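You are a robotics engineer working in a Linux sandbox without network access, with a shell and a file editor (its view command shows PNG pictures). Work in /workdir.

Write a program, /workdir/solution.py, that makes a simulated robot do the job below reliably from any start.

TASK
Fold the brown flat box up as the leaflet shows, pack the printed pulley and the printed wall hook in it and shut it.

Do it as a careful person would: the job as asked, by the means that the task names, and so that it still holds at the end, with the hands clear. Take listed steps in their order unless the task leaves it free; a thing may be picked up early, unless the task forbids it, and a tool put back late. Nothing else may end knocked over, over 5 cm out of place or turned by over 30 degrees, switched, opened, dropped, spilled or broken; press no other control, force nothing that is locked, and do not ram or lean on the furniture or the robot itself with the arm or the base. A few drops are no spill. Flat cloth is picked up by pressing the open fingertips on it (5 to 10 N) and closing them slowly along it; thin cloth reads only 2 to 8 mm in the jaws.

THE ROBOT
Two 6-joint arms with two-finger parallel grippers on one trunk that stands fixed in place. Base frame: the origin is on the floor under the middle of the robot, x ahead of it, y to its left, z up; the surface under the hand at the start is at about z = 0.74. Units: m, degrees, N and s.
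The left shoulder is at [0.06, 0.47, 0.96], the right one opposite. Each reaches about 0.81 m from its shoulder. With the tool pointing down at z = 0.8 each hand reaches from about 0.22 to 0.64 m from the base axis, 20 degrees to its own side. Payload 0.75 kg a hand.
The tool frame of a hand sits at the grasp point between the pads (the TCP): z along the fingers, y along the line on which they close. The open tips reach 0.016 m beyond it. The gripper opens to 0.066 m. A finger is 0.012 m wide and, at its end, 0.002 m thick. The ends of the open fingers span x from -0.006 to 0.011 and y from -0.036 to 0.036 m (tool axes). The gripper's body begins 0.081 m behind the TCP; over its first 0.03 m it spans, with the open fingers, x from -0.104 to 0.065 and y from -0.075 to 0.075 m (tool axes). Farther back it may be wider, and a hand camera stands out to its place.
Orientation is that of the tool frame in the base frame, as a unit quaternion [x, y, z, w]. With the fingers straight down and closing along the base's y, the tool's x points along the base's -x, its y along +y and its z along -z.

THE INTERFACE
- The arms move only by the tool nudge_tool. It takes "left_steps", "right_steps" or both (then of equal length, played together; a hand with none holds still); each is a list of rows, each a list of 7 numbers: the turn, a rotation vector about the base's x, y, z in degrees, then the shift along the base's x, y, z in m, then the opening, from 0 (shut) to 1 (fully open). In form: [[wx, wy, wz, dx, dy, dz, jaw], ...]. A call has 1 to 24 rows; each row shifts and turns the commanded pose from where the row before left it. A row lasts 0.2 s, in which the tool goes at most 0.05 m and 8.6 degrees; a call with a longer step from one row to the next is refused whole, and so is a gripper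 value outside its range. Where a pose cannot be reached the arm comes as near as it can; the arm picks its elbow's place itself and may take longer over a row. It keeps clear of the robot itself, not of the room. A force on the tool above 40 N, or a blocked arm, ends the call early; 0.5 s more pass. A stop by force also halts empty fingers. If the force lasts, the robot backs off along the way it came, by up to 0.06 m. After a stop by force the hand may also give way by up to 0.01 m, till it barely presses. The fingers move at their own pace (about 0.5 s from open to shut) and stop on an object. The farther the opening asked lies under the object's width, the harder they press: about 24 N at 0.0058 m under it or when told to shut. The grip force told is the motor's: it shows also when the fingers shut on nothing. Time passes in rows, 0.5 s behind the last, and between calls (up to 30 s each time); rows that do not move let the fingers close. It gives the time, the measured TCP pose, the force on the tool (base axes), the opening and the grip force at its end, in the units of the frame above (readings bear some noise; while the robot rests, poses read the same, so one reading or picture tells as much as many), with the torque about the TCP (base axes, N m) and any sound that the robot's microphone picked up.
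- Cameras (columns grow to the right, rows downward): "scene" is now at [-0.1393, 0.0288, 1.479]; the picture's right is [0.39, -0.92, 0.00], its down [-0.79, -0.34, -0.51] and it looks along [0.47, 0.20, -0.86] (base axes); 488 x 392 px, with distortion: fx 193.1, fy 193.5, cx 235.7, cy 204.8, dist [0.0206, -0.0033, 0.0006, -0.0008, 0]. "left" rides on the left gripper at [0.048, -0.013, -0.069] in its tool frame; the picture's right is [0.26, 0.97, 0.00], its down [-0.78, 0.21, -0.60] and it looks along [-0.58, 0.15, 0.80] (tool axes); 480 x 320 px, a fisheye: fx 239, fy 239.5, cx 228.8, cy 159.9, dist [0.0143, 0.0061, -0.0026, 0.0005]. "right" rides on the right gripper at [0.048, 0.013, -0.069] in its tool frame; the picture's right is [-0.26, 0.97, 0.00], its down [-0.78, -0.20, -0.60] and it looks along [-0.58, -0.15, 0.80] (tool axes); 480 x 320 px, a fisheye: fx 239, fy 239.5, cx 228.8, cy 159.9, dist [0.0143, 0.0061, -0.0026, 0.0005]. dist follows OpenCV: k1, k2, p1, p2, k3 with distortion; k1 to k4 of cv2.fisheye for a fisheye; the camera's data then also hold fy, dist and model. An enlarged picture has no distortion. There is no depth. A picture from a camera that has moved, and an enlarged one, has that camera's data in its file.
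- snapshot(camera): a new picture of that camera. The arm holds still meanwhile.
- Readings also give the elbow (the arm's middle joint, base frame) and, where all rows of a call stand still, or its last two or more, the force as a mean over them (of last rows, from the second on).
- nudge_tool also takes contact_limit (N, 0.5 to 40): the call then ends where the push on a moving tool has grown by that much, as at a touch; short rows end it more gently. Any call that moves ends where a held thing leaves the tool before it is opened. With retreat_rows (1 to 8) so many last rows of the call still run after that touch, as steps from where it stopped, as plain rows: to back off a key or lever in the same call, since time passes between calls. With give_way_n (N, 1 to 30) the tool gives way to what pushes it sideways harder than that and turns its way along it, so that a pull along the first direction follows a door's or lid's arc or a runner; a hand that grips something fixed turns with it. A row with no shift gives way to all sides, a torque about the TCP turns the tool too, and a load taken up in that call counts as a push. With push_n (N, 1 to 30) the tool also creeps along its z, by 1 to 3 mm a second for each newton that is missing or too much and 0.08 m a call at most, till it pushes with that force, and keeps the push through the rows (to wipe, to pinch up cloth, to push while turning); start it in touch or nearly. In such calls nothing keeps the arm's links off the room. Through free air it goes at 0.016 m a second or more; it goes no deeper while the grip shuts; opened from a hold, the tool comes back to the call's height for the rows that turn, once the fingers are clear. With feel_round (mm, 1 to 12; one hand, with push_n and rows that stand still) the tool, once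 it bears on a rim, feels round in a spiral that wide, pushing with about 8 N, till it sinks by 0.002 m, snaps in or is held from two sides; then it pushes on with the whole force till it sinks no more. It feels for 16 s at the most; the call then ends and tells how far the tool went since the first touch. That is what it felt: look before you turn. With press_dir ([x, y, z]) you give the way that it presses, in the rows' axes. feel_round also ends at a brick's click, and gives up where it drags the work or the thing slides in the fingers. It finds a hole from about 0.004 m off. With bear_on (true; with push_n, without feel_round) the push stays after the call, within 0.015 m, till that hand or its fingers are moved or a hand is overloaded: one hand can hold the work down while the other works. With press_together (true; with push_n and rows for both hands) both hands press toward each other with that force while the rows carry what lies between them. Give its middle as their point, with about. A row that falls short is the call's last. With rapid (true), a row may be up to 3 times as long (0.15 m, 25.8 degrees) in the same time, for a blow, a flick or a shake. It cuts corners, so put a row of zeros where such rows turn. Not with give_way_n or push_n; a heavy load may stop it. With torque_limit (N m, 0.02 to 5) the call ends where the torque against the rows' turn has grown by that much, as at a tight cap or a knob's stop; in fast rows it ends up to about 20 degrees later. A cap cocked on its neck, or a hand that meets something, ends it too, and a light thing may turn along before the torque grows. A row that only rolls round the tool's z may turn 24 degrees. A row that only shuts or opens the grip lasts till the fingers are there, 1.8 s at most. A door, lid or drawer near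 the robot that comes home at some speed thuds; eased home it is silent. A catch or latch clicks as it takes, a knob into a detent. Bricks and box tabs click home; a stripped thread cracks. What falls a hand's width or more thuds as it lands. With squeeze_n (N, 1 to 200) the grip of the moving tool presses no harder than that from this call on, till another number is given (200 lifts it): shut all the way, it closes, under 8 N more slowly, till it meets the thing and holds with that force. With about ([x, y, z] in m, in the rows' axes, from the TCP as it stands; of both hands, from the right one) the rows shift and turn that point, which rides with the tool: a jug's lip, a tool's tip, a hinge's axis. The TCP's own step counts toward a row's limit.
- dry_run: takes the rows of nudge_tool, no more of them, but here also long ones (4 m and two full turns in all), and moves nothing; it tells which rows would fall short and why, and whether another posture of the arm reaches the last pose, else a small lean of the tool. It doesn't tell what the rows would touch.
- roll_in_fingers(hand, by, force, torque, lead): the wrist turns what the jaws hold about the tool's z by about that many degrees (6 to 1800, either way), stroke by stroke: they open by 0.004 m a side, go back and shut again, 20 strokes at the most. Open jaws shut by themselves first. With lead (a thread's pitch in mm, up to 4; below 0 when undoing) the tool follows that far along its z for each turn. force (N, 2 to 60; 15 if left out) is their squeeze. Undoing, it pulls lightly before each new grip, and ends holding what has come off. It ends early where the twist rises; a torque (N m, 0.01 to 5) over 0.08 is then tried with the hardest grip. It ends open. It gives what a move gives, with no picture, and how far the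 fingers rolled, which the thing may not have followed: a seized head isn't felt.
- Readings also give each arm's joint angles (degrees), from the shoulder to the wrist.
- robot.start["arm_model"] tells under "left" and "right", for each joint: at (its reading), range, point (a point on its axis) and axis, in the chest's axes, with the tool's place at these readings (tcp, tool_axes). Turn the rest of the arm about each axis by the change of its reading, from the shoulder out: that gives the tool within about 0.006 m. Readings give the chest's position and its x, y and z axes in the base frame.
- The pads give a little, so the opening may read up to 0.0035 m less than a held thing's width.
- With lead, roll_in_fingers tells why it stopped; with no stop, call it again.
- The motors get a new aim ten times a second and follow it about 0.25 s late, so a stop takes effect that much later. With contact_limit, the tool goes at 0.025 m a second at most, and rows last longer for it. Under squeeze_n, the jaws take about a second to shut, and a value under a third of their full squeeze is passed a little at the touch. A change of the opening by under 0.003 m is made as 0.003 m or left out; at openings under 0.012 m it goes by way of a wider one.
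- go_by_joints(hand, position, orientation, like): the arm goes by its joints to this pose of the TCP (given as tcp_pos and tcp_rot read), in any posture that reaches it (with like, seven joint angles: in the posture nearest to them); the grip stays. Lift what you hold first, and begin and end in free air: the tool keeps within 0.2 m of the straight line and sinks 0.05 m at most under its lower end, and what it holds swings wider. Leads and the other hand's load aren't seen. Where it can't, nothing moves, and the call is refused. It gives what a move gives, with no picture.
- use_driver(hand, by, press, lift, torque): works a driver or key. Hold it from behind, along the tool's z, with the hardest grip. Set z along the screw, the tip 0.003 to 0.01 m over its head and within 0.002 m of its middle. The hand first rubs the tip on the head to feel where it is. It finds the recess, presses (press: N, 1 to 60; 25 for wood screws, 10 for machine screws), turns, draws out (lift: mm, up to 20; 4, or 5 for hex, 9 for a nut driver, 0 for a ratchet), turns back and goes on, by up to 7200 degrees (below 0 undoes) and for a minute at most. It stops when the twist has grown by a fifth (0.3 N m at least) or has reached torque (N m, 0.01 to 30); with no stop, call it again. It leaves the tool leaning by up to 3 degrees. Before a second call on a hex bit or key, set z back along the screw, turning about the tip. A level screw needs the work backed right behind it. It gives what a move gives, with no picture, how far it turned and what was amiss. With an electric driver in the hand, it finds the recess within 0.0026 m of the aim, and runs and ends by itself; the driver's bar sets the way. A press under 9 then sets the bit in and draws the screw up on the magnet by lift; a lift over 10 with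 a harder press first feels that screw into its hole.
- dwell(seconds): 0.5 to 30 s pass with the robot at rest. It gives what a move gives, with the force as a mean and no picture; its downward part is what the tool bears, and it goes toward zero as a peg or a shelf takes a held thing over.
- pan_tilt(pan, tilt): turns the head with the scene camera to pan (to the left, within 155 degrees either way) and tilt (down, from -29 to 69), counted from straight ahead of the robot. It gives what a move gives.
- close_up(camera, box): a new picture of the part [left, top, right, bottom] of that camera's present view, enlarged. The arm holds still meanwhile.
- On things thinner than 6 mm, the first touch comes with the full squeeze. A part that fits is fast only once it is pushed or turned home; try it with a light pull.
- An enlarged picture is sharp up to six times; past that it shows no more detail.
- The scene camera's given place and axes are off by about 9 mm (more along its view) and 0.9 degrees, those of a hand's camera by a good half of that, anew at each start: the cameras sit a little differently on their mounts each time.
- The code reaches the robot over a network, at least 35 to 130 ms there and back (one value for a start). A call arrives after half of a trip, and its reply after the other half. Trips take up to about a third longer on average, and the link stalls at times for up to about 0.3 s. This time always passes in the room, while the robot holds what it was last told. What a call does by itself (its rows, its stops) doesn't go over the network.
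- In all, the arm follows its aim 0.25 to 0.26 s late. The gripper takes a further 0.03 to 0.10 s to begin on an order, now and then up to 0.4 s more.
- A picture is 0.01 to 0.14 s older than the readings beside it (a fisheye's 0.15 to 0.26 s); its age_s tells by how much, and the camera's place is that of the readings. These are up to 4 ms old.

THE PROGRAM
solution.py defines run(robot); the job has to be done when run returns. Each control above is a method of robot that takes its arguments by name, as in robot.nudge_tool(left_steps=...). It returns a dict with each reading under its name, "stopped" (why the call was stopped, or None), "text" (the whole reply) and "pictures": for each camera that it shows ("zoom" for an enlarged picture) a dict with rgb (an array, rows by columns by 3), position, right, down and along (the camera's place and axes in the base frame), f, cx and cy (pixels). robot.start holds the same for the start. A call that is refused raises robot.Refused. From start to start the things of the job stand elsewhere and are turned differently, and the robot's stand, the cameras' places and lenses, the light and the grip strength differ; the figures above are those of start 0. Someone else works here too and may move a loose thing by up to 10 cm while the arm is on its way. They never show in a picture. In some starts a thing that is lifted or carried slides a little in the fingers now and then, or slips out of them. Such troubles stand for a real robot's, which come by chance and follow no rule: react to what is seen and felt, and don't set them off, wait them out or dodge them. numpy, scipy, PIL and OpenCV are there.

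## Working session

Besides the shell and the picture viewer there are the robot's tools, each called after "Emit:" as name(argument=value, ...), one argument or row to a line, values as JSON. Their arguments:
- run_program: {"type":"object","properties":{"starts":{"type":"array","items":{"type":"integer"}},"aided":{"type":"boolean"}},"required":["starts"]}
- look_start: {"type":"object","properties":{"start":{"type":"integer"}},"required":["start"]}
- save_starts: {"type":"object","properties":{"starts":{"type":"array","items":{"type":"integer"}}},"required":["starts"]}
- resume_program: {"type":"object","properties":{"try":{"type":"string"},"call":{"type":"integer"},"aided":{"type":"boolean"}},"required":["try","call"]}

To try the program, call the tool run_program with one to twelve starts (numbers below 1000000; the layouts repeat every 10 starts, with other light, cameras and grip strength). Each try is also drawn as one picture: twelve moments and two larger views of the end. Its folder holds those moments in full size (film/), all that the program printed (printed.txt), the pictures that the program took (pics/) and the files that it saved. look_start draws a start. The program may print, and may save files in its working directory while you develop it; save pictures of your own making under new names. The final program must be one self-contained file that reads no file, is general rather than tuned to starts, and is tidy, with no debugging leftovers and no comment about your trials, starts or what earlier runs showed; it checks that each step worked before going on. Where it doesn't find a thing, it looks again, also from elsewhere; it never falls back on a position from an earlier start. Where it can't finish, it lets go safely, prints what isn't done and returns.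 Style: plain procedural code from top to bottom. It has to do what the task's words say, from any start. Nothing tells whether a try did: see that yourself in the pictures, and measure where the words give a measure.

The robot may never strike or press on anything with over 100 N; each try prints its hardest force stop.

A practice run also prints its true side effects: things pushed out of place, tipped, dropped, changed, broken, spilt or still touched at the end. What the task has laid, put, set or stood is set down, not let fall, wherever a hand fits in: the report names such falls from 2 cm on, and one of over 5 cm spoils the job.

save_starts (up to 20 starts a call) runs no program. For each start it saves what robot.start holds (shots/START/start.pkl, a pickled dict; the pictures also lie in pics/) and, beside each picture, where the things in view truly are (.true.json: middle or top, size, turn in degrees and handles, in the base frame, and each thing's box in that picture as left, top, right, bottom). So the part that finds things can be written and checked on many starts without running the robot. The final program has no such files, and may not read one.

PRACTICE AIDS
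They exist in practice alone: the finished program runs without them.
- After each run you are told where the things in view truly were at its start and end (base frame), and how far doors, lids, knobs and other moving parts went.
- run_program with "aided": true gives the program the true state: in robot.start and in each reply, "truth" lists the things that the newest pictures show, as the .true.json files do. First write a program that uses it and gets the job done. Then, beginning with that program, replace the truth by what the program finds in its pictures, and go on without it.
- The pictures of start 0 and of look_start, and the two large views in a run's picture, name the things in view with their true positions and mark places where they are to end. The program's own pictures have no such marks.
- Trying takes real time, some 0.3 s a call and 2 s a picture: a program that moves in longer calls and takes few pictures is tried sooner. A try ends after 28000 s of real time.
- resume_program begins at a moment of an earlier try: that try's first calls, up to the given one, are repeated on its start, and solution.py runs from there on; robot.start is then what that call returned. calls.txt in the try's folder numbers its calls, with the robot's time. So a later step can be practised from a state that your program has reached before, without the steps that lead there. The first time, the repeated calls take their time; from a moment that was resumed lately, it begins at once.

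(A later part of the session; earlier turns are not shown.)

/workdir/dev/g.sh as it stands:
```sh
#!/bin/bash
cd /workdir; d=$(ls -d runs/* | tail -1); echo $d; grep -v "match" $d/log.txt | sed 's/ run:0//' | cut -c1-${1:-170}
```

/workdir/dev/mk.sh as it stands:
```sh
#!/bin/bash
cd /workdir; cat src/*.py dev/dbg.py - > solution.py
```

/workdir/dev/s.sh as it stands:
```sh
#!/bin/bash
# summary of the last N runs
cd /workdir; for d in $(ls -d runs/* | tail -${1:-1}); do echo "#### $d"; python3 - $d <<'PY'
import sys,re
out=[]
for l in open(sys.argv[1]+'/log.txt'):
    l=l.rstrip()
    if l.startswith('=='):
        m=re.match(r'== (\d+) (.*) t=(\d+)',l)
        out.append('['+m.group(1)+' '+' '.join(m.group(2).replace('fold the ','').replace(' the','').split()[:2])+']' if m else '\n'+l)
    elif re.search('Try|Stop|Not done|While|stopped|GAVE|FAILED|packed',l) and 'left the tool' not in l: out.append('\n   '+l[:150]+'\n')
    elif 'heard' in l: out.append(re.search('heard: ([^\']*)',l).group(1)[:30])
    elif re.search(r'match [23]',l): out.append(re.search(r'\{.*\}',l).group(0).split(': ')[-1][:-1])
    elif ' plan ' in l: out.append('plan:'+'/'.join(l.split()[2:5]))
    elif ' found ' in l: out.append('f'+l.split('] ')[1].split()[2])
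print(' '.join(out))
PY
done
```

Emit:
resume_program(
  try="050_start6",
  call=280,
  aided=true,
)

```text
start 6: the program ran to its end; ended at 550 s after 30 calls; force stops 0; side effects: none; picture: runs/059_start6/film.png
truly, at the start (base frame, m): brown flat box middle [0.434, 0.014, 0.741], turned 170.0 degrees; printed pulley middle [0.653, 0.134, 0.749], turned 99.0 degrees; brown flat box inside top [0.434, 0.012, 0.743], turned 170.0 degrees; printed wall hook middle [0.566, -0.216, 0.749], turned -100.0 degrees; brown flat box lid middle [0.4, -0.18, 0.741], turned to 0.0 degrees (shut 90.0, open 0.0); brown flat box lid flap middle [0.384, -0.269, 0.741], turned to 0.0 degrees (shut 90.0, open 0.0); brown flat box right lid wing middle [0.306, -0.166, 0.741], turned to 0.0 degrees (shut 90.0, open 0.0); planet gear middle [0.385, 0.695, 0.752], turned 101.0 degrees; brown flat box left lid wing middle [0.494, -0.199, 0.741], turned to 0.0 degrees (shut 90.0, open 0.0); brown flat box back wall middle [0.417, -0.086, 0.741], turned to -0.0 degrees (shut 90.0, open 0.0); planet gear middle [0.41, 0.772, 0.752], turned 112.0 degrees; brown flat box right back ear middle [0.313, -0.067, 0.741], turned to 0.0 degrees (shut 90.0, open 0.0); brown flat box left back ear middle [0.521, -0.103, 0.741], turned to 0.0 degrees (shut 90.0, open 0.0); sun gear middle [0.385, 0.535, 0.769], turned -83.0 degrees; brown flat box right side middle [0.33, 0.032, 0.741], turned to -0.0 degrees (shut 90.0, open 0.0); ring gear middle [0.56, 0.715, 0.748], turned -90.0 degrees
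truly, at the end (base frame, m): brown flat box middle [0.426, 0.084, 0.741], turned -180.0 degrees; printed pulley middle [0.653, 0.134, 0.749], turned 99.0 degrees; brown flat box inside top [0.426, 0.083, 0.743], turned -180.0 degrees; printed wall hook middle [0.569, -0.217, 0.749], turned -104.0 degrees; brown flat box wall top middle [0.426, 0.158, 0.789], turned to 91.2 degrees (shut 90.0, open 0.0); brown flat box front wall middle [0.426, 0.161, 0.766], turned to 89.4 degrees (shut 90.0, open 0.0); brown flat box inner wall middle [0.426, 0.154, 0.766], turned to 87.9 degrees (shut 90.0, open 0.0); brown flat box right side middle [0.345, 0.084, 0.766], turned to 89.7 degrees (shut 90.0, open 0.0); folded teal t-shirt middle [0.392, -0.515, 0.771], turned -89.0 degrees; pin cap middle [0.375, 0.345, 0.746], turned 90.0 degrees; brown flat box left side middle [0.508, 0.085, 0.766], turned to 90.1 degrees (shut 90.0, open 0.0); brown flat box lid flap middle [0.427, -0.203, 0.742], turned to 0.4 degrees (shut 90.0, open 0.0); folded teal t-shirt middle [0.395, -0.511, 0.75], turned -91.0 degrees; brown flat box right back ear middle [0.372, 0.009, 0.766], turned to 86.5 degrees (shut 90.0, open 0.0); gear crank middle [0.445, 0.372, 0.754], turned -90.0 degrees; brown flat box left back ear middle [0.481, 0.01, 0.765], turned to 87.1 degrees (shut 90.0, open 0.0)
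truly, parts that move: brown flat box lid turns from 90 (shut) to 0 (open) degrees: 0 at the start, -0.4 to 0.1 on the way, -0.1 at the end; brown flat box lid flap turns from 90 (shut) to 0 (open) degrees: 0 at the start, 0 to 0.4 on the way, 0.4 at the end; brown flat box right lid wing turns from 90 (shut) to 0 (open) degrees: 0 at the start, 0 to 0.9 on the way, 0.8 at the end; brown flat box left lid wing turns from 90 (shut) to 0 (open) degrees: 0 at the start, 0 to 0.5 on the way, 0.5 at the end; brown flat box back wall turns from 90 (shut) to 0 (open) degrees: -0 at the start, -0.4 to 0.4 on the way, 0 at the end; brown flat box right back ear turns from 90 (shut) to 0 (open) degrees: 0 at the start, -3.1 to 147.4 on the way, 86.5 at the end; brown flat box left back ear turns from 90 (shut) to 0 (open) degrees: 0 at the start, -1.8 to 148.3 on the way, 87.1 at the end; brown flat box right side turns from 90 (shut) to 0 (open) degrees: -0 at the start, -0 to 136 on the way, 89.7 at the end
```

```bash
cd /workdir; dev/g.sh
```

```text
runs/059_start6
285 lock_front:4 r [-1 -77 48] e [-1 0 -1] F [-0 -0 13] g64/0 box [2 1 1] 0/0 sN=78.0 sF=77.1 F=50.8 T=19.7 I=14.5
286 bear_on_back_ears:2 r [-1 -73 43] e [-1 2 -0] F [-11 -10 19] g52/0 box [2 1 1] 0/0 sN=85.9 sF=84.5 fN=84 fF=82 bN=91 bF=92 F=49.0 T=19.7 I=14.5
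289 roll_inner_wall:21 l [0 99 70] e [0 -1 -0] F [-9 7 4] g52/0 box [2 1 1] 0/0 sN=86.2 sF=84.6 fN=88 fF=88 F=76.8 T=20.9 I=14.5
290 bear_on_back_ears:2 r [-1 -72 38] e [-1 3 -2] F [-11 -9 18] g44/0 box [2 1 1] 0/0 sN=91.4 sF=90.1 F=77.0 T=21.0 I=14.5
291 roll_inner_wall:24 l [0 61 40] e [0 1 -1] F [-11 7 6] g52/0 box [2 1 1] 0/0 sN=91.5 sF=90.2 fN=90 fF=90 F=90.5 T=65.0 I=29.1
292 bear_on_back_ears:2 r [-0 -71 43] e [-0 4 -1] F [11 10 -11] g49/0 box [2 1 1] 0/0 sN=88.4 sF=88.2 bN=88 bF=88 F=90.5 T=65.9 I=29.1
293 roll_inner_wall:27 l [2 62 8] e [2 0 1] F [-7 8 7] g36/3 box [3 2 1] 0/0 sN=90.0 sF=90.0 F=90.4 T=96.9 I=48.6
294 roll_inner_wall:29 l [1 71 9] e [1 -2 1] F [13 -11 -4] g16/21 box [1 2 2] 0/0 sN=88.3 sF=88.3 F=88.9 T=75.4 I=95.0
295 roll_inner_wall:33 l [1 73 9] e [1 -1 1] F [6 -5 -8] g8/18 box [2 -0 2] 0/0 sN=88.4 sF=88.4 F=90.0 T=70.3 I=109.8
296 roll_inner_wall:37 l [1 73 8] e [1 -1 0] F [-4 1 18] g8/19 box [2 -0 2] 0/0 sN=88.4 sF=88.4 F=89.9 T=71.9 I=108.3
297 roll_inner_wall:38 l [-1 76 2] e [-1 2 -6] F [1 -1 13] g9/4 box [1 3 1] 0/0 sN=88.7 sF=88.7 F=89.6 T=79.2 I=101.1
298 bear_on_back_ears:2 r [-1 -73 40] e [-1 2 -1] F [-2 -1 11] g48/0 box [1 3 1] 0/0 sN=89.7 sF=89.5 F=89.6 T=79.3 I=101.0
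300 roll_inner_wall:40 l [1 75 73] e [1 2 -2] F [1 0 -9] g45/0 box [1 2 1] 0/0 sN=89.8 sF=90.2 F=89.5 T=79.3 I=99.7
   ! 302 ['heard: click, click']
302 press_ridge:4 l [-2 71 49] e [-2 0 -3] F [-8 7 28] g50/0 box [1 2 1] 0/0 sN=89.7 sF=90.1 F=89.4 T=91.2 I=88.0
303 press_ridge:5 l [-2 70 67] e [-2 -0 -3] F [1 -0 -8] g50/0 box [1 2 1] 0/0 sN=89.7 sF=90.1 F=89.4 T=91.2 I=87.9
304 lock_front:11 r [0 -73 66] e [0 1 -4] F [13 11 -10] g50/0 box [1 2 1] 0/0 sN=89.7 sF=90.1 F=89.4 T=91.2 I=87.9
box [1 2 1] 0/0 sN=90 sF=90 fN=90 fF=90 bN=86 bF=87 F=89 T=91 I=88
```

```bash
cd /workdir; grep -h "match [23]" runs/050_start2/log.txt | cut -c1-100; dev/mk.sh </dev/null
```

```text
181   match 3 [3.3 2.5 0.0] {'near side': 85} 0.79
254   match 3 [5.6 2.7 -0.3] {'far side': 82} 0.89
363   match 3 [6.7 5.5 0.1] {'front': 52} 0.92
408   match 3 [4.2 5.8 1.0] {'front': 92} 0.92
436   match 2 [5.1 5.0 0.2] {'back': 0} 0.91
466   match 2 [7.6 6.8 -0.4] {'back': 42} 0.86
481   match 2 [4.0 1.5 1.2] {'near wing': 102} 0.84
494   match 2 [6.5 5.0 -0.4] {'far wing': 78} 0.85
507   match 2 [6.0 1.0 0.6] {'flap': 58} 0.84
607   match 3 [4.5 4.0 -0.2] {'lid': 90} 0.90
610   match 3 [4.5 4.0 -0.2] {'flap': 90} 0.90
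```

Emit:
run_program(
  starts=[1,3,4,5,7,8,9],
  aided=true,
)

```text
start 1: the program ran to its end; ended at 800 s after 459 calls; force stops 0; side effects: none; picture: runs/060_start1/film.png
truly, at the start (base frame, m): brown flat box middle [0.481, 0.074, 0.741], turned 165.0 degrees; printed pulley middle [0.655, 0.1, 0.749], turned 90.0 degrees; brown flat box inside top [0.481, 0.073, 0.743], turned 165.0 degrees; printed wall hook middle [0.61, -0.205, 0.749], turned -101.0 degrees; planet gear middle [0.385, 0.695, 0.752], turned 101.0 degrees; planet gear middle [0.41, 0.772, 0.752], turned 112.0 degrees; brown flat box right lid wing middle [0.336, -0.092, 0.741], turned to 0.0 degrees (shut 90.0, open 0.0); brown flat box lid middle [0.429, -0.115, 0.741], turned to 0.0 degrees (shut 90.0, open 0.0); brown flat box right back ear middle [0.353, 0.006, 0.741], turned to 0.0 degrees (shut 90.0, open 0.0); sun gear middle [0.385, 0.535, 0.769], turned -83.0 degrees; brown flat box lid flap middle [0.405, -0.203, 0.741], turned to 0.0 degrees (shut 90.0, open 0.0); brown flat box back wall middle [0.454, -0.023, 0.741], turned to -0.0 degrees (shut 90.0, open 0.0); ring gear middle [0.56, 0.715, 0.748], turned -90.0 degrees; brown flat box left lid wing middle [0.52, -0.143, 0.741], turned to 0.0 degrees (shut 90.0, open 0.0); brown flat box right side middle [0.379, 0.102, 0.741], turned to -0.0 degrees (shut 90.0, open 0.0); brown flat box left back ear middle [0.556, -0.05, 0.741], turned to 0.0 degrees (shut 90.0, open 0.0)
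truly, at the end (base frame, m): brown flat box middle [0.414, 0.09, 0.742], turned 174.0 degrees; printed pulley middle [0.655, 0.1, 0.749], turned 90.0 degrees; brown flat box inside top [0.414, 0.088, 0.743], turned 174.0 degrees; printed wall hook middle [0.61, -0.205, 0.749], turned -101.0 degrees; brown flat box inner wall middle [0.422, 0.171, 0.793], turned to 73.3 degrees (shut 90.0, open 0.0); brown flat box wall top middle [0.424, 0.194, 0.784], turned to 38.5 degrees (shut 90.0, open 0.0); brown flat box right front ear middle [0.366, 0.172, 0.769], turned to 82.8 degrees (shut 90.0, open 0.0); brown flat box front wall middle [0.423, 0.18, 0.761], turned to 54.5 degrees (shut 90.0, open 0.0); brown flat box left front ear middle [0.477, 0.161, 0.769], turned to 82.8 degrees (shut 90.0, open 0.0); brown flat box right side middle [0.33, 0.098, 0.766], turned to 83.2 degrees (shut 90.0, open 0.0); folded teal t-shirt middle [0.392, -0.515, 0.771], turned -89.0 degrees; brown flat box left side middle [0.498, 0.082, 0.766], turned to 83.2 degrees (shut 90.0, open 0.0); brown flat box lid flap middle [0.386, -0.196, 0.742], turned to 1.4 degrees (shut 90.0, open 0.0); brown flat box right back ear middle [0.349, 0.019, 0.769], turned to 81.4 degrees (shut 90.0, open 0.0); pin cap middle [0.375, 0.345, 0.746], turned 90.0 degrees; folded teal t-shirt middle [0.395, -0.51, 0.75], turned -91.0 degrees
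truly, parts that move: brown flat box right lid wing turns from 90 (shut) to 0 (open) degrees: 0 at the start, 0 to 0.8 on the way, 0.7 at the end; brown flat box lid turns from 90 (shut) to 0 (open) degrees: 0 at the start, -1.5 to 9.2 on the way, 0.1 at the end; brown flat box right back ear turns from 90 (shut) to 0 (open) degrees: 0 at the start, -5.7 to 147.1 on the way, 81.4 at the end; brown flat box lid flap turns from 90 (shut) to 0 (open) degrees: 0 at the start, 0 to 1.4 on the way, 1.4 at the end; brown flat box back wall turns from 90 (shut) to 0 (open) degrees: -0 at the start, -2.1 to 10.8 on the way, -0.2 at the end; brown flat box left lid wing turns from 90 (shut) to 0 (open) degrees: 0 at the start, 0 to 0.3 on the way, 0.3 at the end; brown flat box right side turns from 90 (shut) to 0 (open) degrees: -0 at the start, -0 to 137.3 on the way, 83.2 at the end; brown flat box left back ear turns from 90 (shut) to 0 (open) degrees: 0 at the start, -1.1 to 148.5 on the way, 71 at the end

start 3: the program ran to its end; ended at 960 s after 505 calls; force stops 4, the hardest at 40 N; side effects: none; picture: runs/060_start3/film.png
truly, at the start (base frame, m): brown flat box middle [0.462, -0.088, 0.741], turned 173.0 degrees; printed pulley middle [0.556, 0.155, 0.749], turned 78.0 degrees; brown flat box inside top [0.462, -0.089, 0.743], turned 173.0 degrees; printed wall hook middle [0.621, -0.204, 0.749], turned -94.0 degrees; brown flat box lid middle [0.437, -0.282, 0.741], turned to 0.0 degrees (shut 90.0, open 0.0); brown flat box right lid wing middle [0.342, -0.273, 0.741], turned to 0.0 degrees (shut 90.0, open 0.0); brown flat box right front ear middle [0.37, 0.027, 0.741], turned to -0.0 degrees (shut 90.0, open 0.0); brown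 flat box back wall middle [0.449, -0.188, 0.741], turned to -0.0 degrees (shut 90.0, open 0.0); brown flat box lid flap middle [0.426, -0.373, 0.741], turned to 0.0 degrees (shut 90.0, open 0.0); brown flat box right back ear middle [0.345, -0.174, 0.741], turned to 0.0 degrees (shut 90.0, open 0.0); brown flat box left lid wing middle [0.532, -0.297, 0.741], turned to 0.0 degrees (shut 90.0, open 0.0); brown flat box inner wall middle [0.482, 0.066, 0.741], turned to 0.0 degrees (shut 90.0, open 0.0); brown flat box wall top middle [0.478, 0.039, 0.741], turned to 0.0 degrees (shut 90.0, open 0.0); brown flat box left back ear middle [0.554, -0.2, 0.741], turned to 0.0 degrees (shut 90.0, open 0.0); brown flat box front wall middle [0.475, 0.012, 0.741], turned to -0.0 degrees (shut 90.0, open 0.0); brown flat box right side middle [0.357, -0.074, 0.741], turned to -0.0 degrees (shut 90.0, open 0.0)
truly, at the end (base frame, m): brown flat box middle [0.421, 0.05, 0.741], turned -171.0 degrees; printed pulley middle [0.393, 0.037, 0.752], turned 117.0 degrees; brown flat box inside top [0.421, 0.048, 0.743], turned -171.0 degrees; printed wall hook middle [0.463, 0.048, 0.752], turned -81.0 degrees; brown flat box wall top middle [0.409, 0.123, 0.789], turned to 90.7 degrees (shut 90.0, open 0.0); brown flat box lid flap middle [0.463, -0.207, 0.814], turned to 66.5 degrees (shut 90.0, open 0.0); brown flat box front wall middle [0.408, 0.126, 0.766], turned to 89.4 degrees (shut 90.0, open 0.0); brown flat box inner wall middle [0.41, 0.119, 0.766], turned to 88.4 degrees (shut 90.0, open 0.0); brown flat box right lid wing middle [0.373, -0.146, 0.8], turned to 82.5 degrees (shut 90.0, open 0.0); brown flat box right side middle [0.34, 0.037, 0.766], turned to 89.4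 degrees (shut 90.0, open 0.0); folded teal t-shirt middle [0.392, -0.515, 0.771], turned -89.0 degrees; brown flat box left side middle [0.501, 0.063, 0.766], turned to 89.4 degrees (shut 90.0, open 0.0); folded teal t-shirt middle [0.395, -0.511, 0.75], turned -91.0 degrees; brown flat box lid middle [0.451, -0.134, 0.782], turned to -24.6 degrees (shut 90.0, open 0.0); gear crank middle [0.445, 0.372, 0.754], turned -90.0 degrees; brown flat box right back ear middle [0.379, -0.033, 0.766], turned to 84.6 degrees (shut 90.0, open 0.0)
truly, parts that move: brown flat box lid turns from 90 (shut) to 0 (open) degrees: 0 at the start, -53.8 to 22.9 on the way, -24.6 at the end; brown flat box right lid wing turns from 90 (shut) to 0 (open) degrees: 0 at the start, 0 to 138.8 on the way, 82.5 at the end; brown flat box right front ear turns from 90 (shut) to 0 (open) degrees: -0 at the start, -2 to 126.2 on the way, 89.6 at the end; brown flat box back wall turns from 90 (shut) to 0 (open) degrees: -0 at the start, -1.1 to 90.7 on the way, 35 at the end; brown flat box lid flap turns from 90 (shut) to 0 (open) degrees: 0 at the start, -10 to 122.7 on the way, 66.5 at the end; brown flat box right back ear turns from 90 (shut) to 0 (open) degrees: 0 at the start, -2 to 137.4 on the way, 84.6 at the end; brown flat box left lid wing turns from 90 (shut) to 0 (open) degrees: 0 at the start, 0 to 128.6 on the way, 76.2 at the end; brown flat box inner wall turns from 90 (shut) to 0 (open) degrees: 0 at the start, 0 to 107.6 on the way, 88.4 at the end

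start 4: the program ran to its end; ended at 730 s after 406 calls; force stops 0; side effects: none; picture: runs/060_start4/film.png
truly, at the start (base frame, m): brown flat box middle [0.482, 0.033, 0.741], turned 169.0 degrees; printed pulley middle [0.671, 0.122, 0.749], turned 100.0 degrees; brown flat box inside top [0.482, 0.031, 0.743], turned 169.0 degrees; printed wall hook middle [0.617, -0.157, 0.749], turned -114.0 degrees; brown flat box right lid wing middle [0.351, -0.145, 0.741], turned to 0.0 degrees (shut 90.0, open 0.0); planet gear middle [0.385, 0.695, 0.752], turned 101.0 degrees; brown flat box right back ear middle [0.359, -0.046, 0.741], turned to 0.0 degrees (shut 90.0, open 0.0); planet gear middle [0.41, 0.772, 0.752], turned 112.0 degrees; brown flat box lid middle [0.445, -0.16, 0.741], turned to 0.0 degrees (shut 90.0, open 0.0); brown flat box back wall middle [0.463, -0.066, 0.741], turned to -0.0 degrees (shut 90.0, open 0.0); brown flat box lid flap middle [0.428, -0.249, 0.741], turned to 0.0 degrees (shut 90.0, open 0.0); sun gear middle [0.385, 0.535, 0.769], turned -83.0 degrees; brown flat box right side middle [0.378, 0.053, 0.741], turned to -0.0 degrees (shut 90.0, open 0.0); brown flat box left lid wing middle [0.538, -0.181, 0.741], turned to 0.0 degrees (shut 90.0, open 0.0); ring gear middle [0.56, 0.715, 0.748], turned -90.0 degrees; brown flat box left back ear middle [0.567, -0.085, 0.741], turned to 0.0 degrees (shut 90.0, open 0.0)
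truly, at the end (base frame, m): brown flat box middle [0.395, 0.046, 0.741], turned 156.0 degrees; printed pulley middle [0.671, 0.122, 0.749], turned 100.0 degrees; brown flat box inside top [0.395, 0.044, 0.743], turned 156.0 degrees; printed wall hook middle [0.617, -0.157, 0.749], turned -114.0 degrees; brown flat box wall top middle [0.426, 0.113, 0.79], turned to 88.2 degrees (shut 90.0, open 0.0); brown flat box lid flap middle [0.297, -0.17, 0.878], turned to 0.4 degrees (shut 90.0, open 0.0); brown flat box front wall middle [0.427, 0.116, 0.766], turned to 89.4 degrees (shut 90.0, open 0.0); brown flat box inner wall middle [0.424, 0.109, 0.766], turned to 91.0 degrees (shut 90.0, open 0.0); brown flat box right side middle [0.321, 0.08, 0.766], turned to 90.1 degrees (shut 90.0, open 0.0); brown flat box left lid wing middle [0.412, -0.148, 0.821], turned to 0.3 degrees (shut 90.0, open 0.0); pin cap middle [0.375, 0.345, 0.746], turned 90.0 degrees; folded teal t-shirt middle [0.392, -0.515, 0.771], turned -89.0 degrees; gear crank middle [0.445, 0.372, 0.754], turned -90.0 degrees; folded teal t-shirt middle [0.395, -0.511, 0.75], turned -91.0 degrees; brown flat box lid middle [0.326, -0.107, 0.819], turned to -0.3 degrees (shut 90.0, open 0.0); brown flat box left side middle [0.47, 0.012, 0.766], turned to 89.3 degrees (shut 90.0, open 0.0)
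truly, parts that move: brown flat box right lid wing turns from 90 (shut) to 0 (open) degrees: 0 at the start, 0 to 0.7 on the way, 0.5 at the end; brown flat box right back ear turns from 90 (shut) to 0 (open) degrees: 0 at the start, -1.5 to 143.6 on the way, 86.3 at the end; brown flat box lid turns from 90 (shut) to 0 (open) degrees: 0 at the start, -0.3 to 11.6 on the way, -0.3 at the end; brown flat box back wall turns from 90 (shut) to 0 (open) degrees: -0 at the start, -1.1 to 90.5 on the way, 40.7 at the end; brown flat box lid flap turns from 90 (shut) to 0 (open) degrees: 0 at the start, 0 to 0.5 on the way, 0.4 at the end; brown flat box right side turns from 90 (shut) to 0 (open) degrees: -0 at the start, -0 to 135.1 on the way, 90.1 at the end; brown flat box left lid wing turns from 90 (shut) to 0 (open) degrees: 0 at the start, 0 to 0.4 on the way, 0.3 at the end; brown flat box left back ear turns from 90 (shut) to 0 (open) degrees: 0 at the start, -1.5 to 147 on the way, 86.9 at the end

start 5: the program ran to its end; ended at 1006 s after 615 calls; force stops 1, the hardest at 40 N; side effects: none; picture: runs/060_start5/film.png
truly, at the start (base frame, m): brown flat box middle [0.454, -0.07, 0.741], turned 161.0 degrees; printed pulley middle [0.663, 0.123, 0.749], turned 110.0 degrees; brown flat box inside top [0.453, -0.071, 0.743], turned 161.0 degrees; printed wall hook middle [0.657, -0.12, 0.749], turned -115.0 degrees; planet gear middle [0.41, 0.772, 0.752], turned 112.0 degrees; planet gear middle [0.385, 0.695, 0.752], turned 101.0 degrees; ring gear middle [0.56, 0.715, 0.748], turned -90.0 degrees; sun gear middle [0.385, 0.535, 0.769], turned -83.0 degrees; gear set base middle [0.535, 0.54, 0.763], turned -90.0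 degrees; pin cap middle [0.375, 0.455, 0.746], turned 90.0 degrees; folded teal t-shirt middle [0.392, -0.515, 0.771], turned -89.0 degrees; folded teal t-shirt middle [0.395, -0.511, 0.75], turned -91.0 degrees; pin cap middle [0.375, 0.4, 0.746], turned 90.0 degrees; gear crank middle [0.445, 0.372, 0.754], turned -90.0 degrees
truly, at the end (base frame, m): brown flat box middle [0.392, 0.045, 0.741], turned 157.0 degrees; printed pulley middle [0.663, 0.123, 0.749], turned 110.0 degrees; brown flat box inside top [0.391, 0.044, 0.743], turned 157.0 degrees; printed wall hook middle [0.657, -0.12, 0.749], turned -115.0 degrees; brown flat box wall top middle [0.421, 0.113, 0.79], turned to 87.5 degrees (shut 90.0, open 0.0); brown flat box lid flap middle [0.297, -0.173, 0.877], turned to 0.5 degrees (shut 90.0, open 0.0); brown flat box front wall middle [0.422, 0.116, 0.766], turned to 89.4 degrees (shut 90.0, open 0.0); brown flat box inner wall middle [0.419, 0.109, 0.766], turned to 91.6 degrees (shut 90.0, open 0.0); brown flat box right side middle [0.317, 0.078, 0.766], turned to 89.9 degrees (shut 90.0, open 0.0); brown flat box left lid wing middle [0.412, -0.149, 0.821], turned to 0.4 degrees (shut 90.0, open 0.0); pin cap middle [0.375, 0.345, 0.746], turned 90.0 degrees; folded teal t-shirt middle [0.392, -0.515, 0.771], turned -89.0 degrees; gear crank middle [0.445, 0.372, 0.754], turned -90.0 degrees; brown flat box left side middle [0.467, 0.013, 0.766], turned to 89.3 degrees (shut 90.0, open 0.0); folded teal t-shirt middle [0.395, -0.511, 0.75], turned -91.0 degrees; brown flat box lid middle [0.325, -0.109, 0.819], turned to -0.3 degrees (shut 90.0, open 0.0)
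truly, parts that move: brown flat box lid flap turns from 90 (shut) to 0 (open) degrees: 0 at the start, 0 to 0.7 on the way, 0.5 at the end; brown flat box left lid wing turns from 90 (shut) to 0 (open) degrees: 0 at the start, 0 to 0.5 on the way, 0.4 at the end; brown flat box lid turns from 90 (shut) to 0 (open) degrees: 0 at the start, -0.4 to 11.6 on the way, -0.3 at the end; brown flat box right lid wing turns from 90 (shut) to 0 (open) degrees: 0 at the start, 0 to 0.9 on the way, 0.7 at the end; brown flat box right front ear turns from 90 (shut) to 0 (open) degrees: -0 at the start, -4.2 to 121.1 on the way, 89.6 at the end; brown flat box right side turns from 90 (shut) to 0 (open) degrees: 0 at the start, 0 to 136.6 on the way, 89.9 at the end; brown flat box wall top turns from 90 (shut) to 0 (open) degrees: -0 at the start, -0.1 to 96.5 on the way, 87.5 at the end; brown flat box front wall turns from 90 (shut) to 0 (open) degrees: -0 at the start, -0.2 to 95.7 on the way, 89.4 at the end

start 7: the program ran to its end; ended at 789 s after 461 calls; force stops 2, the hardest at 40 N; side effects: none; picture: runs/060_start7/film.png
truly, at the start (base frame, m): brown flat box middle [0.483, 0.05, 0.742], turned 164.0 degrees; printed pulley middle [0.656, 0.1, 0.749], turned 90.0 degrees; brown flat box inside top [0.483, 0.048, 0.743], turned 164.0 degrees; printed wall hook middle [0.639, -0.081, 0.749], turned -109.0 degrees; brown flat box lid middle [0.429, -0.139, 0.741], turned to 0.0 degrees (shut 90.0, open 0.0); brown flat box lid flap middle [0.404, -0.226, 0.741], turned to 0.0 degrees (shut 90.0, open 0.0); brown flat box right lid wing middle [0.337, -0.115, 0.741], turned to 0.0 degrees (shut 90.0, open 0.0); brown flat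 box left lid wing middle [0.52, -0.168, 0.741], turned to 0.0 degrees (shut 90.0, open 0.0); brown flat box back wall middle [0.456, -0.047, 0.741], turned to -0.0 degrees (shut 90.0, open 0.0); brown flat box right back ear middle [0.354, -0.017, 0.742], turned to 0.0 degrees (shut 90.0, open 0.0); brown flat box right side middle [0.382, 0.079, 0.742], turned to 0.0 degrees (shut 90.0, open 0.0); brown flat box right front ear middle [0.41, 0.178, 0.741], turned to 0.0 degrees (shut 90.0, open 0.0); brown flat box left back ear middle [0.557, -0.075, 0.742], turned to 0.0 degrees (shut 90.0, open 0.0); brown flat box front wall middle [0.511, 0.147, 0.741], turned to 0.0 degrees (shut 90.0, open 0.0); brown flat box wall top middle [0.519, 0.173, 0.741], turned to 0.0 degrees (shut 90.0, open 0.0); pin cap middle [0.375, 0.345, 0.746], turned 90.0 degrees
truly, at the end (base frame, m): brown flat box middle [0.387, 0.054, 0.741], turned 155.0 degrees; printed pulley middle [0.661, 0.096, 0.749], turned 92.0 degrees; brown flat box inside top [0.387, 0.052, 0.743], turned 155.0 degrees; printed wall hook middle [0.639, -0.081, 0.749], turned -109.0 degrees; brown flat box wall top middle [0.418, 0.121, 0.79], turned to 86.8 degrees (shut 90.0, open 0.0); brown flat box lid flap middle [0.288, -0.161, 0.878], turned to 0.3 degrees (shut 90.0, open 0.0); brown flat box front wall middle [0.419, 0.124, 0.766], turned to 89.4 degrees (shut 90.0, open 0.0); brown flat box inner wall middle [0.416, 0.117, 0.766], turned to 92.3 degrees (shut 90.0, open 0.0); brown flat box right side middle [0.313, 0.088, 0.766], turned to 89.7 degrees (shut 90.0, open 0.0); brown flat box left lid wing middle [0.403, -0.14, 0.821], turned to 0.4 degrees (shut 90.0, open 0.0); pin cap middle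 [0.375, 0.345, 0.746], turned 90.0 degrees; folded teal t-shirt middle [0.392, -0.515, 0.771], turned -89.0 degrees; brown flat box left side middle [0.462, 0.02, 0.766], turned to 89.1 degrees (shut 90.0, open 0.0); gear crank middle [0.445, 0.372, 0.754], turned -90.0 degrees; folded teal t-shirt middle [0.395, -0.511, 0.75], turned -91.0 degrees; brown flat box right back ear middle [0.306, 0.009, 0.766], turned to 86.8 degrees (shut 90.0, open 0.0)
truly, parts that move: brown flat box lid turns from 90 (shut) to 0 (open) degrees: 0 at the start, -0.5 to 11.7 on the way, -0.4 at the end; brown flat box lid flap turns from 90 (shut) to 0 (open) degrees: 0 at the start, 0 to 0.4 on the way, 0.3 at the end; brown flat box right lid wing turns from 90 (shut) to 0 (open) degrees: 0 at the start, 0 to 0.9 on the way, 0.7 at the end; brown flat box left lid wing turns from 90 (shut) to 0 (open) degrees: 0 at the start, 0 to 0.5 on the way, 0.4 at the end; brown flat box back wall turns from 90 (shut) to 0 (open) degrees: -0 at the start, -1.2 to 90.5 on the way, 40.7 at the end; brown flat box right back ear turns from 90 (shut) to 0 (open) degrees: 0 at the start, -2.6 to 146.8 on the way, 86.8 at the end; brown flat box right side turns from 90 (shut) to 0 (open) degrees: 0 at the start, 0 to 135.7 on the way, 89.7 at the end; brown flat box right front ear turns from 90 (shut) to 0 (open) degrees: 0 at the start, -2.6 to 124.9 on the way, 89.6 at the end

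start 8: the program ran to its end; ended at 1057 s after 569 calls; force stops 0; side effects: none; picture: runs/060_start8/film.png
truly, at the start (base frame, m): brown flat box middle [0.479, 0.077, 0.741], turned 162.0 degrees; printed pulley middle [0.655, 0.1, 0.749], turned 90.0 degrees; brown flat box inside top [0.479, 0.076, 0.743], turned 162.0 degrees; printed wall hook middle [0.652, -0.205, 0.749], turned -60.0 degrees; brown flat box right front ear middle [0.411, 0.208, 0.741], turned to -0.0 degrees (shut 90.0, open 0.0); brown flat box right side middle [0.379, 0.11, 0.741], turned to -0.0 degrees (shut 90.0, open 0.0); pin cap middle [0.375, 0.345, 0.746], turned 90.0 degrees; brown flat box front wall middle [0.511, 0.173, 0.741], turned to -0.0 degrees (shut 90.0, open 0.0); brown flat box wall top middle [0.519, 0.199, 0.741], turned to -0.0 degrees (shut 90.0, open 0.0); brown flat box inner wall middle [0.528, 0.225, 0.741], turned to 0.0 degrees (shut 90.0, open 0.0); folded teal t-shirt middle [0.392, -0.515, 0.771], turned -89.0 degrees; gear crank middle [0.445, 0.372, 0.754], turned -90.0 degrees; brown flat box right back ear middle [0.348, 0.015, 0.741], turned to 0.0 degrees (shut 90.0, open 0.0); pin cap middle [0.375, 0.4, 0.746], turned 90.0 degrees; folded teal t-shirt middle [0.395, -0.511, 0.75], turned -91.0 degrees; brown flat box back wall middle [0.448, -0.018, 0.741], turned to -0.0 degrees (shut 90.0, open 0.0)
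truly, at the end (base frame, m): brown flat box middle [0.42, 0.054, 0.741], turned -177.0 degrees; brown flat box wall top middle [0.416, 0.127, 0.79], turned to 87.8 degrees (shut 90.0, open 0.0); brown flat box front wall middle [0.416, 0.131, 0.766], turned to 89.4 degrees (shut 90.0, open 0.0); brown flat box inner wall middle [0.416, 0.124, 0.766], turned to 91.6 degrees (shut 90.0, open 0.0); brown flat box lid flap middle [0.416, 0.119, 0.767], turned to 85.8 degrees (shut 90.0, open 0.0); brown flat box lid middle [0.42, 0.047, 0.788], turned to 93.7 degrees (shut 90.0, open 0.0); brown flat box right lid wing middle [0.342, 0.046, 0.77], turned to 87.7 degrees (shut 90.0, open 0.0); brown flat box right side middle [0.338, 0.05, 0.766], turned to 89.4 degrees (shut 90.0, open 0.0); pin cap middle [0.375, 0.345, 0.746], turned 90.0 degrees; folded teal t-shirt middle [0.392, -0.515, 0.771], turned -89.0 degrees; brown flat box left side middle [0.501, 0.058, 0.766], turned to 89.4 degrees (shut 90.0, open 0.0); folded teal t-shirt middle [0.395, -0.511, 0.75], turned -91.0 degrees; gear crank middle [0.445, 0.372, 0.754], turned -90.0 degrees; pin cap middle [0.375, 0.4, 0.746], turned 90.0 degrees; brown flat box back wall middle [0.424, -0.024, 0.766], turned to 87.4 degrees (shut 90.0, open 0.0); three-armed bridge middle [0.588, 0.365, 0.746], turned -90.0 degrees
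truly, parts that move: brown flat box right front ear turns from 90 (shut) to 0 (open) degrees: -0 at the start, -4.3 to 124.1 on the way, 89.6 at the end; brown flat box right side turns from 90 (shut) to 0 (open) degrees: -0 at the start, -0 to 136.6 on the way, 89.4 at the end; brown flat box front wall turns from 90 (shut) to 0 (open) degrees: -0 at the start, -0.2 to 94.7 on the way, 89.4 at the end; brown flat box wall top turns from 90 (shut) to 0 (open) degrees: -0 at the start, -0.1 to 97.4 on the way, 87.8 at the end; brown flat box inner wall turns from 90 (shut) to 0 (open) degrees: 0 at the start, -0.1 to 107.8 on the way, 91.6 at the end; brown flat box right back ear turns from 90 (shut) to 0 (open) degrees: 0 at the start, -4.2 to 145.1 on the way, 89.5 at the end; brown flat box back wall turns from 90 (shut) to 0 (open) degrees: -0 at the start, -1.2 to 90.6 on the way, 87.4 at the end; brown flat box lid flap turns from 90 (shut) to 0 (open) degrees: 0 at the start, -19.3 to 101.6 on the way, 85.8 at the end

start 9: the program ran to its end; ended at 14 s after 12 calls; force stops 0; side effects: none; picture: runs/060_start9/film.png
truly, at the start (base frame, m): brown flat box middle [0.421, -0.054, 0.741], turned -165.0 degrees; printed pulley middle [0.597, 0.15, 0.749], turned 81.0 degrees; brown flat box inside top [0.422, -0.055, 0.743], turned -165.0 degrees; printed wall hook middle [0.649, -0.184, 0.749], turned -116.0 degrees; brown flat box inner wall middle [0.382, 0.096, 0.741], turned to 0.0 degrees (shut 90.0, open 0.0); brown flat box wall top middle [0.389, 0.07, 0.741], turned to -0.0 degrees (shut 90.0, open 0.0); brown flat box front wall middle [0.396, 0.044, 0.741], turned to -0.0 degrees (shut 90.0, open 0.0); brown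 flat box right front ear middle [0.293, 0.019, 0.741], turned to -0.0 degrees (shut 90.0, open 0.0); brown flat box left front ear middle [0.498, 0.072, 0.741], turned to -0.0 degrees (shut 90.0, open 0.0); brown flat box right side middle [0.319, -0.08, 0.741], turned to -0.0 degrees (shut 90.0, open 0.0); folded teal t-shirt middle [0.392, -0.515, 0.771], turned -89.0 degrees; brown flat box left side middle [0.524, -0.027, 0.741], turned to -0.0 degrees (shut 90.0, open 0.0); pin cap middle [0.375, 0.345, 0.746], turned 90.0 degrees; folded teal t-shirt middle [0.395, -0.511, 0.75], turned -91.0 degrees; gear crank middle [0.445, 0.372, 0.754], turned -90.0 degrees; brown flat box back wall middle [0.447, -0.151, 0.741], turned to -0.0 degrees (shut 90.0, open 0.0)
truly, at the end (base frame, m): brown flat box middle [0.421, -0.054, 0.741], turned -165.0 degrees; printed pulley middle [0.597, 0.15, 0.749], turned 81.0 degrees; brown flat box inside top [0.422, -0.055, 0.743], turned -165.0 degrees; printed wall hook middle [0.649, -0.184, 0.749], turned -116.0 degrees; brown flat box right lid wing middle [0.38, -0.271, 0.741], turned to 0.0 degrees (shut 90.0, open 0.0); brown flat box inner wall middle [0.382, 0.096, 0.741], turned to 0.0 degrees (shut 90.0, open 0.0); brown flat box lid flap middle [0.494, -0.332, 0.741], turned to 0.0 degrees (shut 90.0, open 0.0); brown flat box lid middle [0.471, -0.244, 0.741], turned to 0.0 degrees (shut 90.0, open 0.0); folded teal t-shirt middle [0.392, -0.515, 0.771], turned -89.0 degrees; brown flat box wall top middle [0.389, 0.07, 0.741], turned to -0.0 degrees (shut 90.0, open 0.0); pin cap middle [0.375, 0.345, 0.746], turned 90.0 degrees; folded teal t-shirt middle [0.395, -0.511, 0.75], turned -91.0 degrees; brown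 flat box front wall middle [0.396, 0.044, 0.741], turned to -0.0 degrees (shut 90.0, open 0.0); brown flat box right back ear middle [0.345, -0.177, 0.741], turned to 0.0 degrees (shut 90.0, open 0.0); gear crank middle [0.445, 0.372, 0.754], turned -90.0 degrees; brown flat box left front ear middle [0.498, 0.072, 0.741], turned to -0.0 degrees (shut 90.0, open 0.0)
truly, parts that move: brown flat box inner wall turns from 90 (shut) to 0 (open) degrees: 0 at the start, 0 to 0 on the way, 0 at the end; brown flat box wall top turns from 90 (shut) to 0 (open) degrees: -0 at the start, -0 to -0 on the way, -0 at the end; brown flat box front wall turns from 90 (shut) to 0 (open) degrees: -0 at the start, -0 to -0 on the way, -0 at the end; brown flat box right front ear turns from 90 (shut) to 0 (open) degrees: -0 at the start, -0 to -0 on the way, -0 at the end; brown flat box left front ear turns from 90 (shut) to 0 (open) degrees: -0 at the start, -0 to -0 on the way, -0 at the end; brown flat box right side turns from 90 (shut) to 0 (open) degrees: -0 at the start, -0 to -0 on the way, -0 at the end; brown flat box left side turns from 90 (shut) to 0 (open) degrees: -0 at the start, -0 to -0 on the way, -0 at the end; brown flat box back wall turns from 90 (shut) to 0 (open) degrees: -0 at the start, -0 to -0 on the way, -0 at the end
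```

```bash
cd /workdir; dev/s.sh 7
```

```text
#### runs/060_start1
[40 near side] 85 [118 far side] 82 [202 back ears] [225 front ears] [280 front wall] 54 [311 lock front] 
   Trying to lock the front wall: the inner wall jammed.
 
   Trying to lock the front wall: the inner wall jammed.
 
   Trying to lock the front wall: the inner wall jammed.
 
   Trying to lock the front wall: the inner wall jammed.
 
   Not done: lock the front wall, fold the back wall up, fold the near wing in, fold the far wing in, fold the flap in, pack the pulley, pack the wall ho
 
== end 459 t=800 box [-10 12 2] -3/0 sN=83 sF=83 fN=83 fF=83 bN=81 bF=71 F=54 T=38 I=73
#### runs/060_start3
[40 near side] 81 [86 far side] 79 [143 back ears] [166 front ears] [221 front wall] 54 [252 lock front] click, click 92 [283 back wall] 46 [312 near wing] 86 [327 far wing] 76 [340 flap in] 58 [353 pack pulley] f0.97 plan:left/10/0 f0.96 [377 pack wall] f0.90 plan:right/10/0 f0.89 [396 shut lid] 
      ! 417 ['stopped in row 24 (right hand): the force on the tool passed its limit at 40 N (the readin']
 
   Trying to shut the lid: a move was stopped: stopped in row 24 (right hand): the force on the tool passed its limit at 40 N (the readings are from afte
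 
      ! 444 ['stopped in row 24 (right hand): the force on the tool passed its limit at 40 N (the readin']
 
   Trying to shut the lid: a move was stopped: stopped in row 24 (right hand): the force on the tool passed its limit at 40 N (the readings are from afte
 
      ! 471 ['stopped in row 24 (right hand): the force on the tool passed its limit at 40 N (the readin']
 
   Trying to shut the lid: a move was stopped: stopped in row 24 (right hand): the force on the tool passed its limit at 40 N (the readings are from afte
 
      ! 499 ['stopped in row 4 (right hand): the force on the tool passed its limit at 40 N (the reading']
 
   Trying to shut the lid: a move was stopped: stopped in row 4 (right hand): the force on the tool passed its limit at 40 N (the readings are from after
 
   Not done: shut the lid.
 
== end 505 t=960 box [2 18 1] 4/0 sN=89 sF=89 fN=90 fF=90 bN=85 bF=88 F=89 T=91 I=88 B=35 L=-25 wN=82 wF=76 P=66
#### runs/060_start4
[40 near side] 81 [102 far side] 82 [175 back ears] [198 front ears] [253 front wall] 54 [284 lock front] click, click 92 [314 back wall] 42 [343 near wing] 
   Trying to fold the near wing in: the near wing is not between the fingers.
 
   Trying to fold the near wing in: the near wing is not between the fingers.
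 
   Trying to fold the near wing in: the near wing is not between the fingers.
 
   Trying to fold the near wing in: the near wing is not between the fingers.
 
   Not done: fold the near wing in, fold the far wing in, fold the flap in, pack the pulley, pack the wall hook, shut the lid.
 
== end 406 t=730 box [3 -1 1] 1/0 sN=90 sF=89 fN=90 fF=90 bN=86 bF=87 F=89 T=88 I=91 B=41
#### runs/060_start5
[40 near side] 
   Trying to fold the near side up: the box could not be moved into reach.
 85 [206 far side] 81 [279 back ears] [302 front ears] 
      ! 313 ['stopped in row 13 (right hand): the force on the tool passed its limit at 40 N (the readin']
 
   Trying to fold the front ears in: a move was stopped: stopped in row 13 (right hand): the force on the tool passed its limit at 40 N (the readings are
 [359 front wall] -16 
   Trying to fold the front wall up: the front stands at only -16 degrees.
 54 [477 lock front] click, click 92 [523 back wall] 42 [552 near wing] 
   Trying to fold the near wing in: the near wing is not between the fingers.
 
   Trying to fold the near wing in: the near wing is not between the fingers.
 
   Trying to fold the near wing in: the near wing is not between the fingers.
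 
   Trying to fold the near wing in: the near wing is not between the fingers.
 
   Not done: fold the near wing in, fold the far wing in, fold the flap in, pack the pulley, pack the wall hook, shut the lid.
 
== end 615 t=1006 box [1 -3 1] 1/0 sN=90 sF=89 fN=90 fF=90 bN=87 bF=87 F=89 T=88 I=92 B=40
#### runs/060_start7
[40 near side] 81 [113 far side] 
      ! 151 ['stopped in row 8 (right hand): the force on the tool passed its limit at 40 N (the reading']
 
   Trying to fold the far side up: a move was stopped: stopped in row 8 (right hand): the force on the tool passed its limit at 40 N (the readings are fr
 83 [196 back ears] [219 front ears] 
      ! 230 ['stopped in row 3 (right hand): the force on the tool passed its limit at 40 N (the reading']
 
   Trying to fold the front ears in: a move was stopped: stopped in row 3 (right hand): the force on the tool passed its limit at 40 N (the readings are 
 [292 front wall] 54 [323 lock front] click, click 92 [369 back wall] 42 [398 near wing] 
   Trying to fold the near wing in: the near wing is not between the fingers.
 
   Trying to fold the near wing in: the near wing is not between the fingers.
 
   Trying to fold the near wing in: the near wing is not between the fingers.
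 
   Trying to fold the near wing in: the near wing is not between the fingers.
 
   Not done: fold the near wing in, fold the far wing in, fold the flap in, pack the pulley, pack the wall hook, shut the lid.
 
== end 461 t=789 box [-4 1 1] 0/0 sN=90 sF=89 fN=90 fF=90 bN=87 bF=88 F=89 T=87 I=92 B=41
#### runs/060_start8
[40 near side] 81 [124 far side] 85 [197 back ears] [220 front ears] [291 front wall] 54 [338 lock front] click, click 92 [368 back wall] 42 [397 near wing] 
   Trying to fold the near wing in: the near wing is not between the fingers.
 98 [429 far wing] 82 [442 flap in] 56 [455 pack pulley] f0.97 plan:left/35/0 f0.96 plan:left/10/0 f0.93 [492 pack wall] f0.90 plan:right/20/180 f0.89 plan:right/0/180 f0.91 [524 shut lid] 96 90 
   The box is folded, packed and shut.
 
== end 569 t=1056 box [2 25 1] -0/0 sN=89 sF=89 fN=90 fF=90 bN=90 bF=90 F=89 T=88 I=92 B=87 L=94 wN=88 wF=88 P=86
#### runs/060_start9

   Stopping: the flat box was not found.
 
   Not done: fold the near side up, fold the far side up, fold the back ears in, fold the front ears in, fold the front wall up, lock the front wall, fol
 
== end 12 t=14 box [-13 -0 1] -0/0
```

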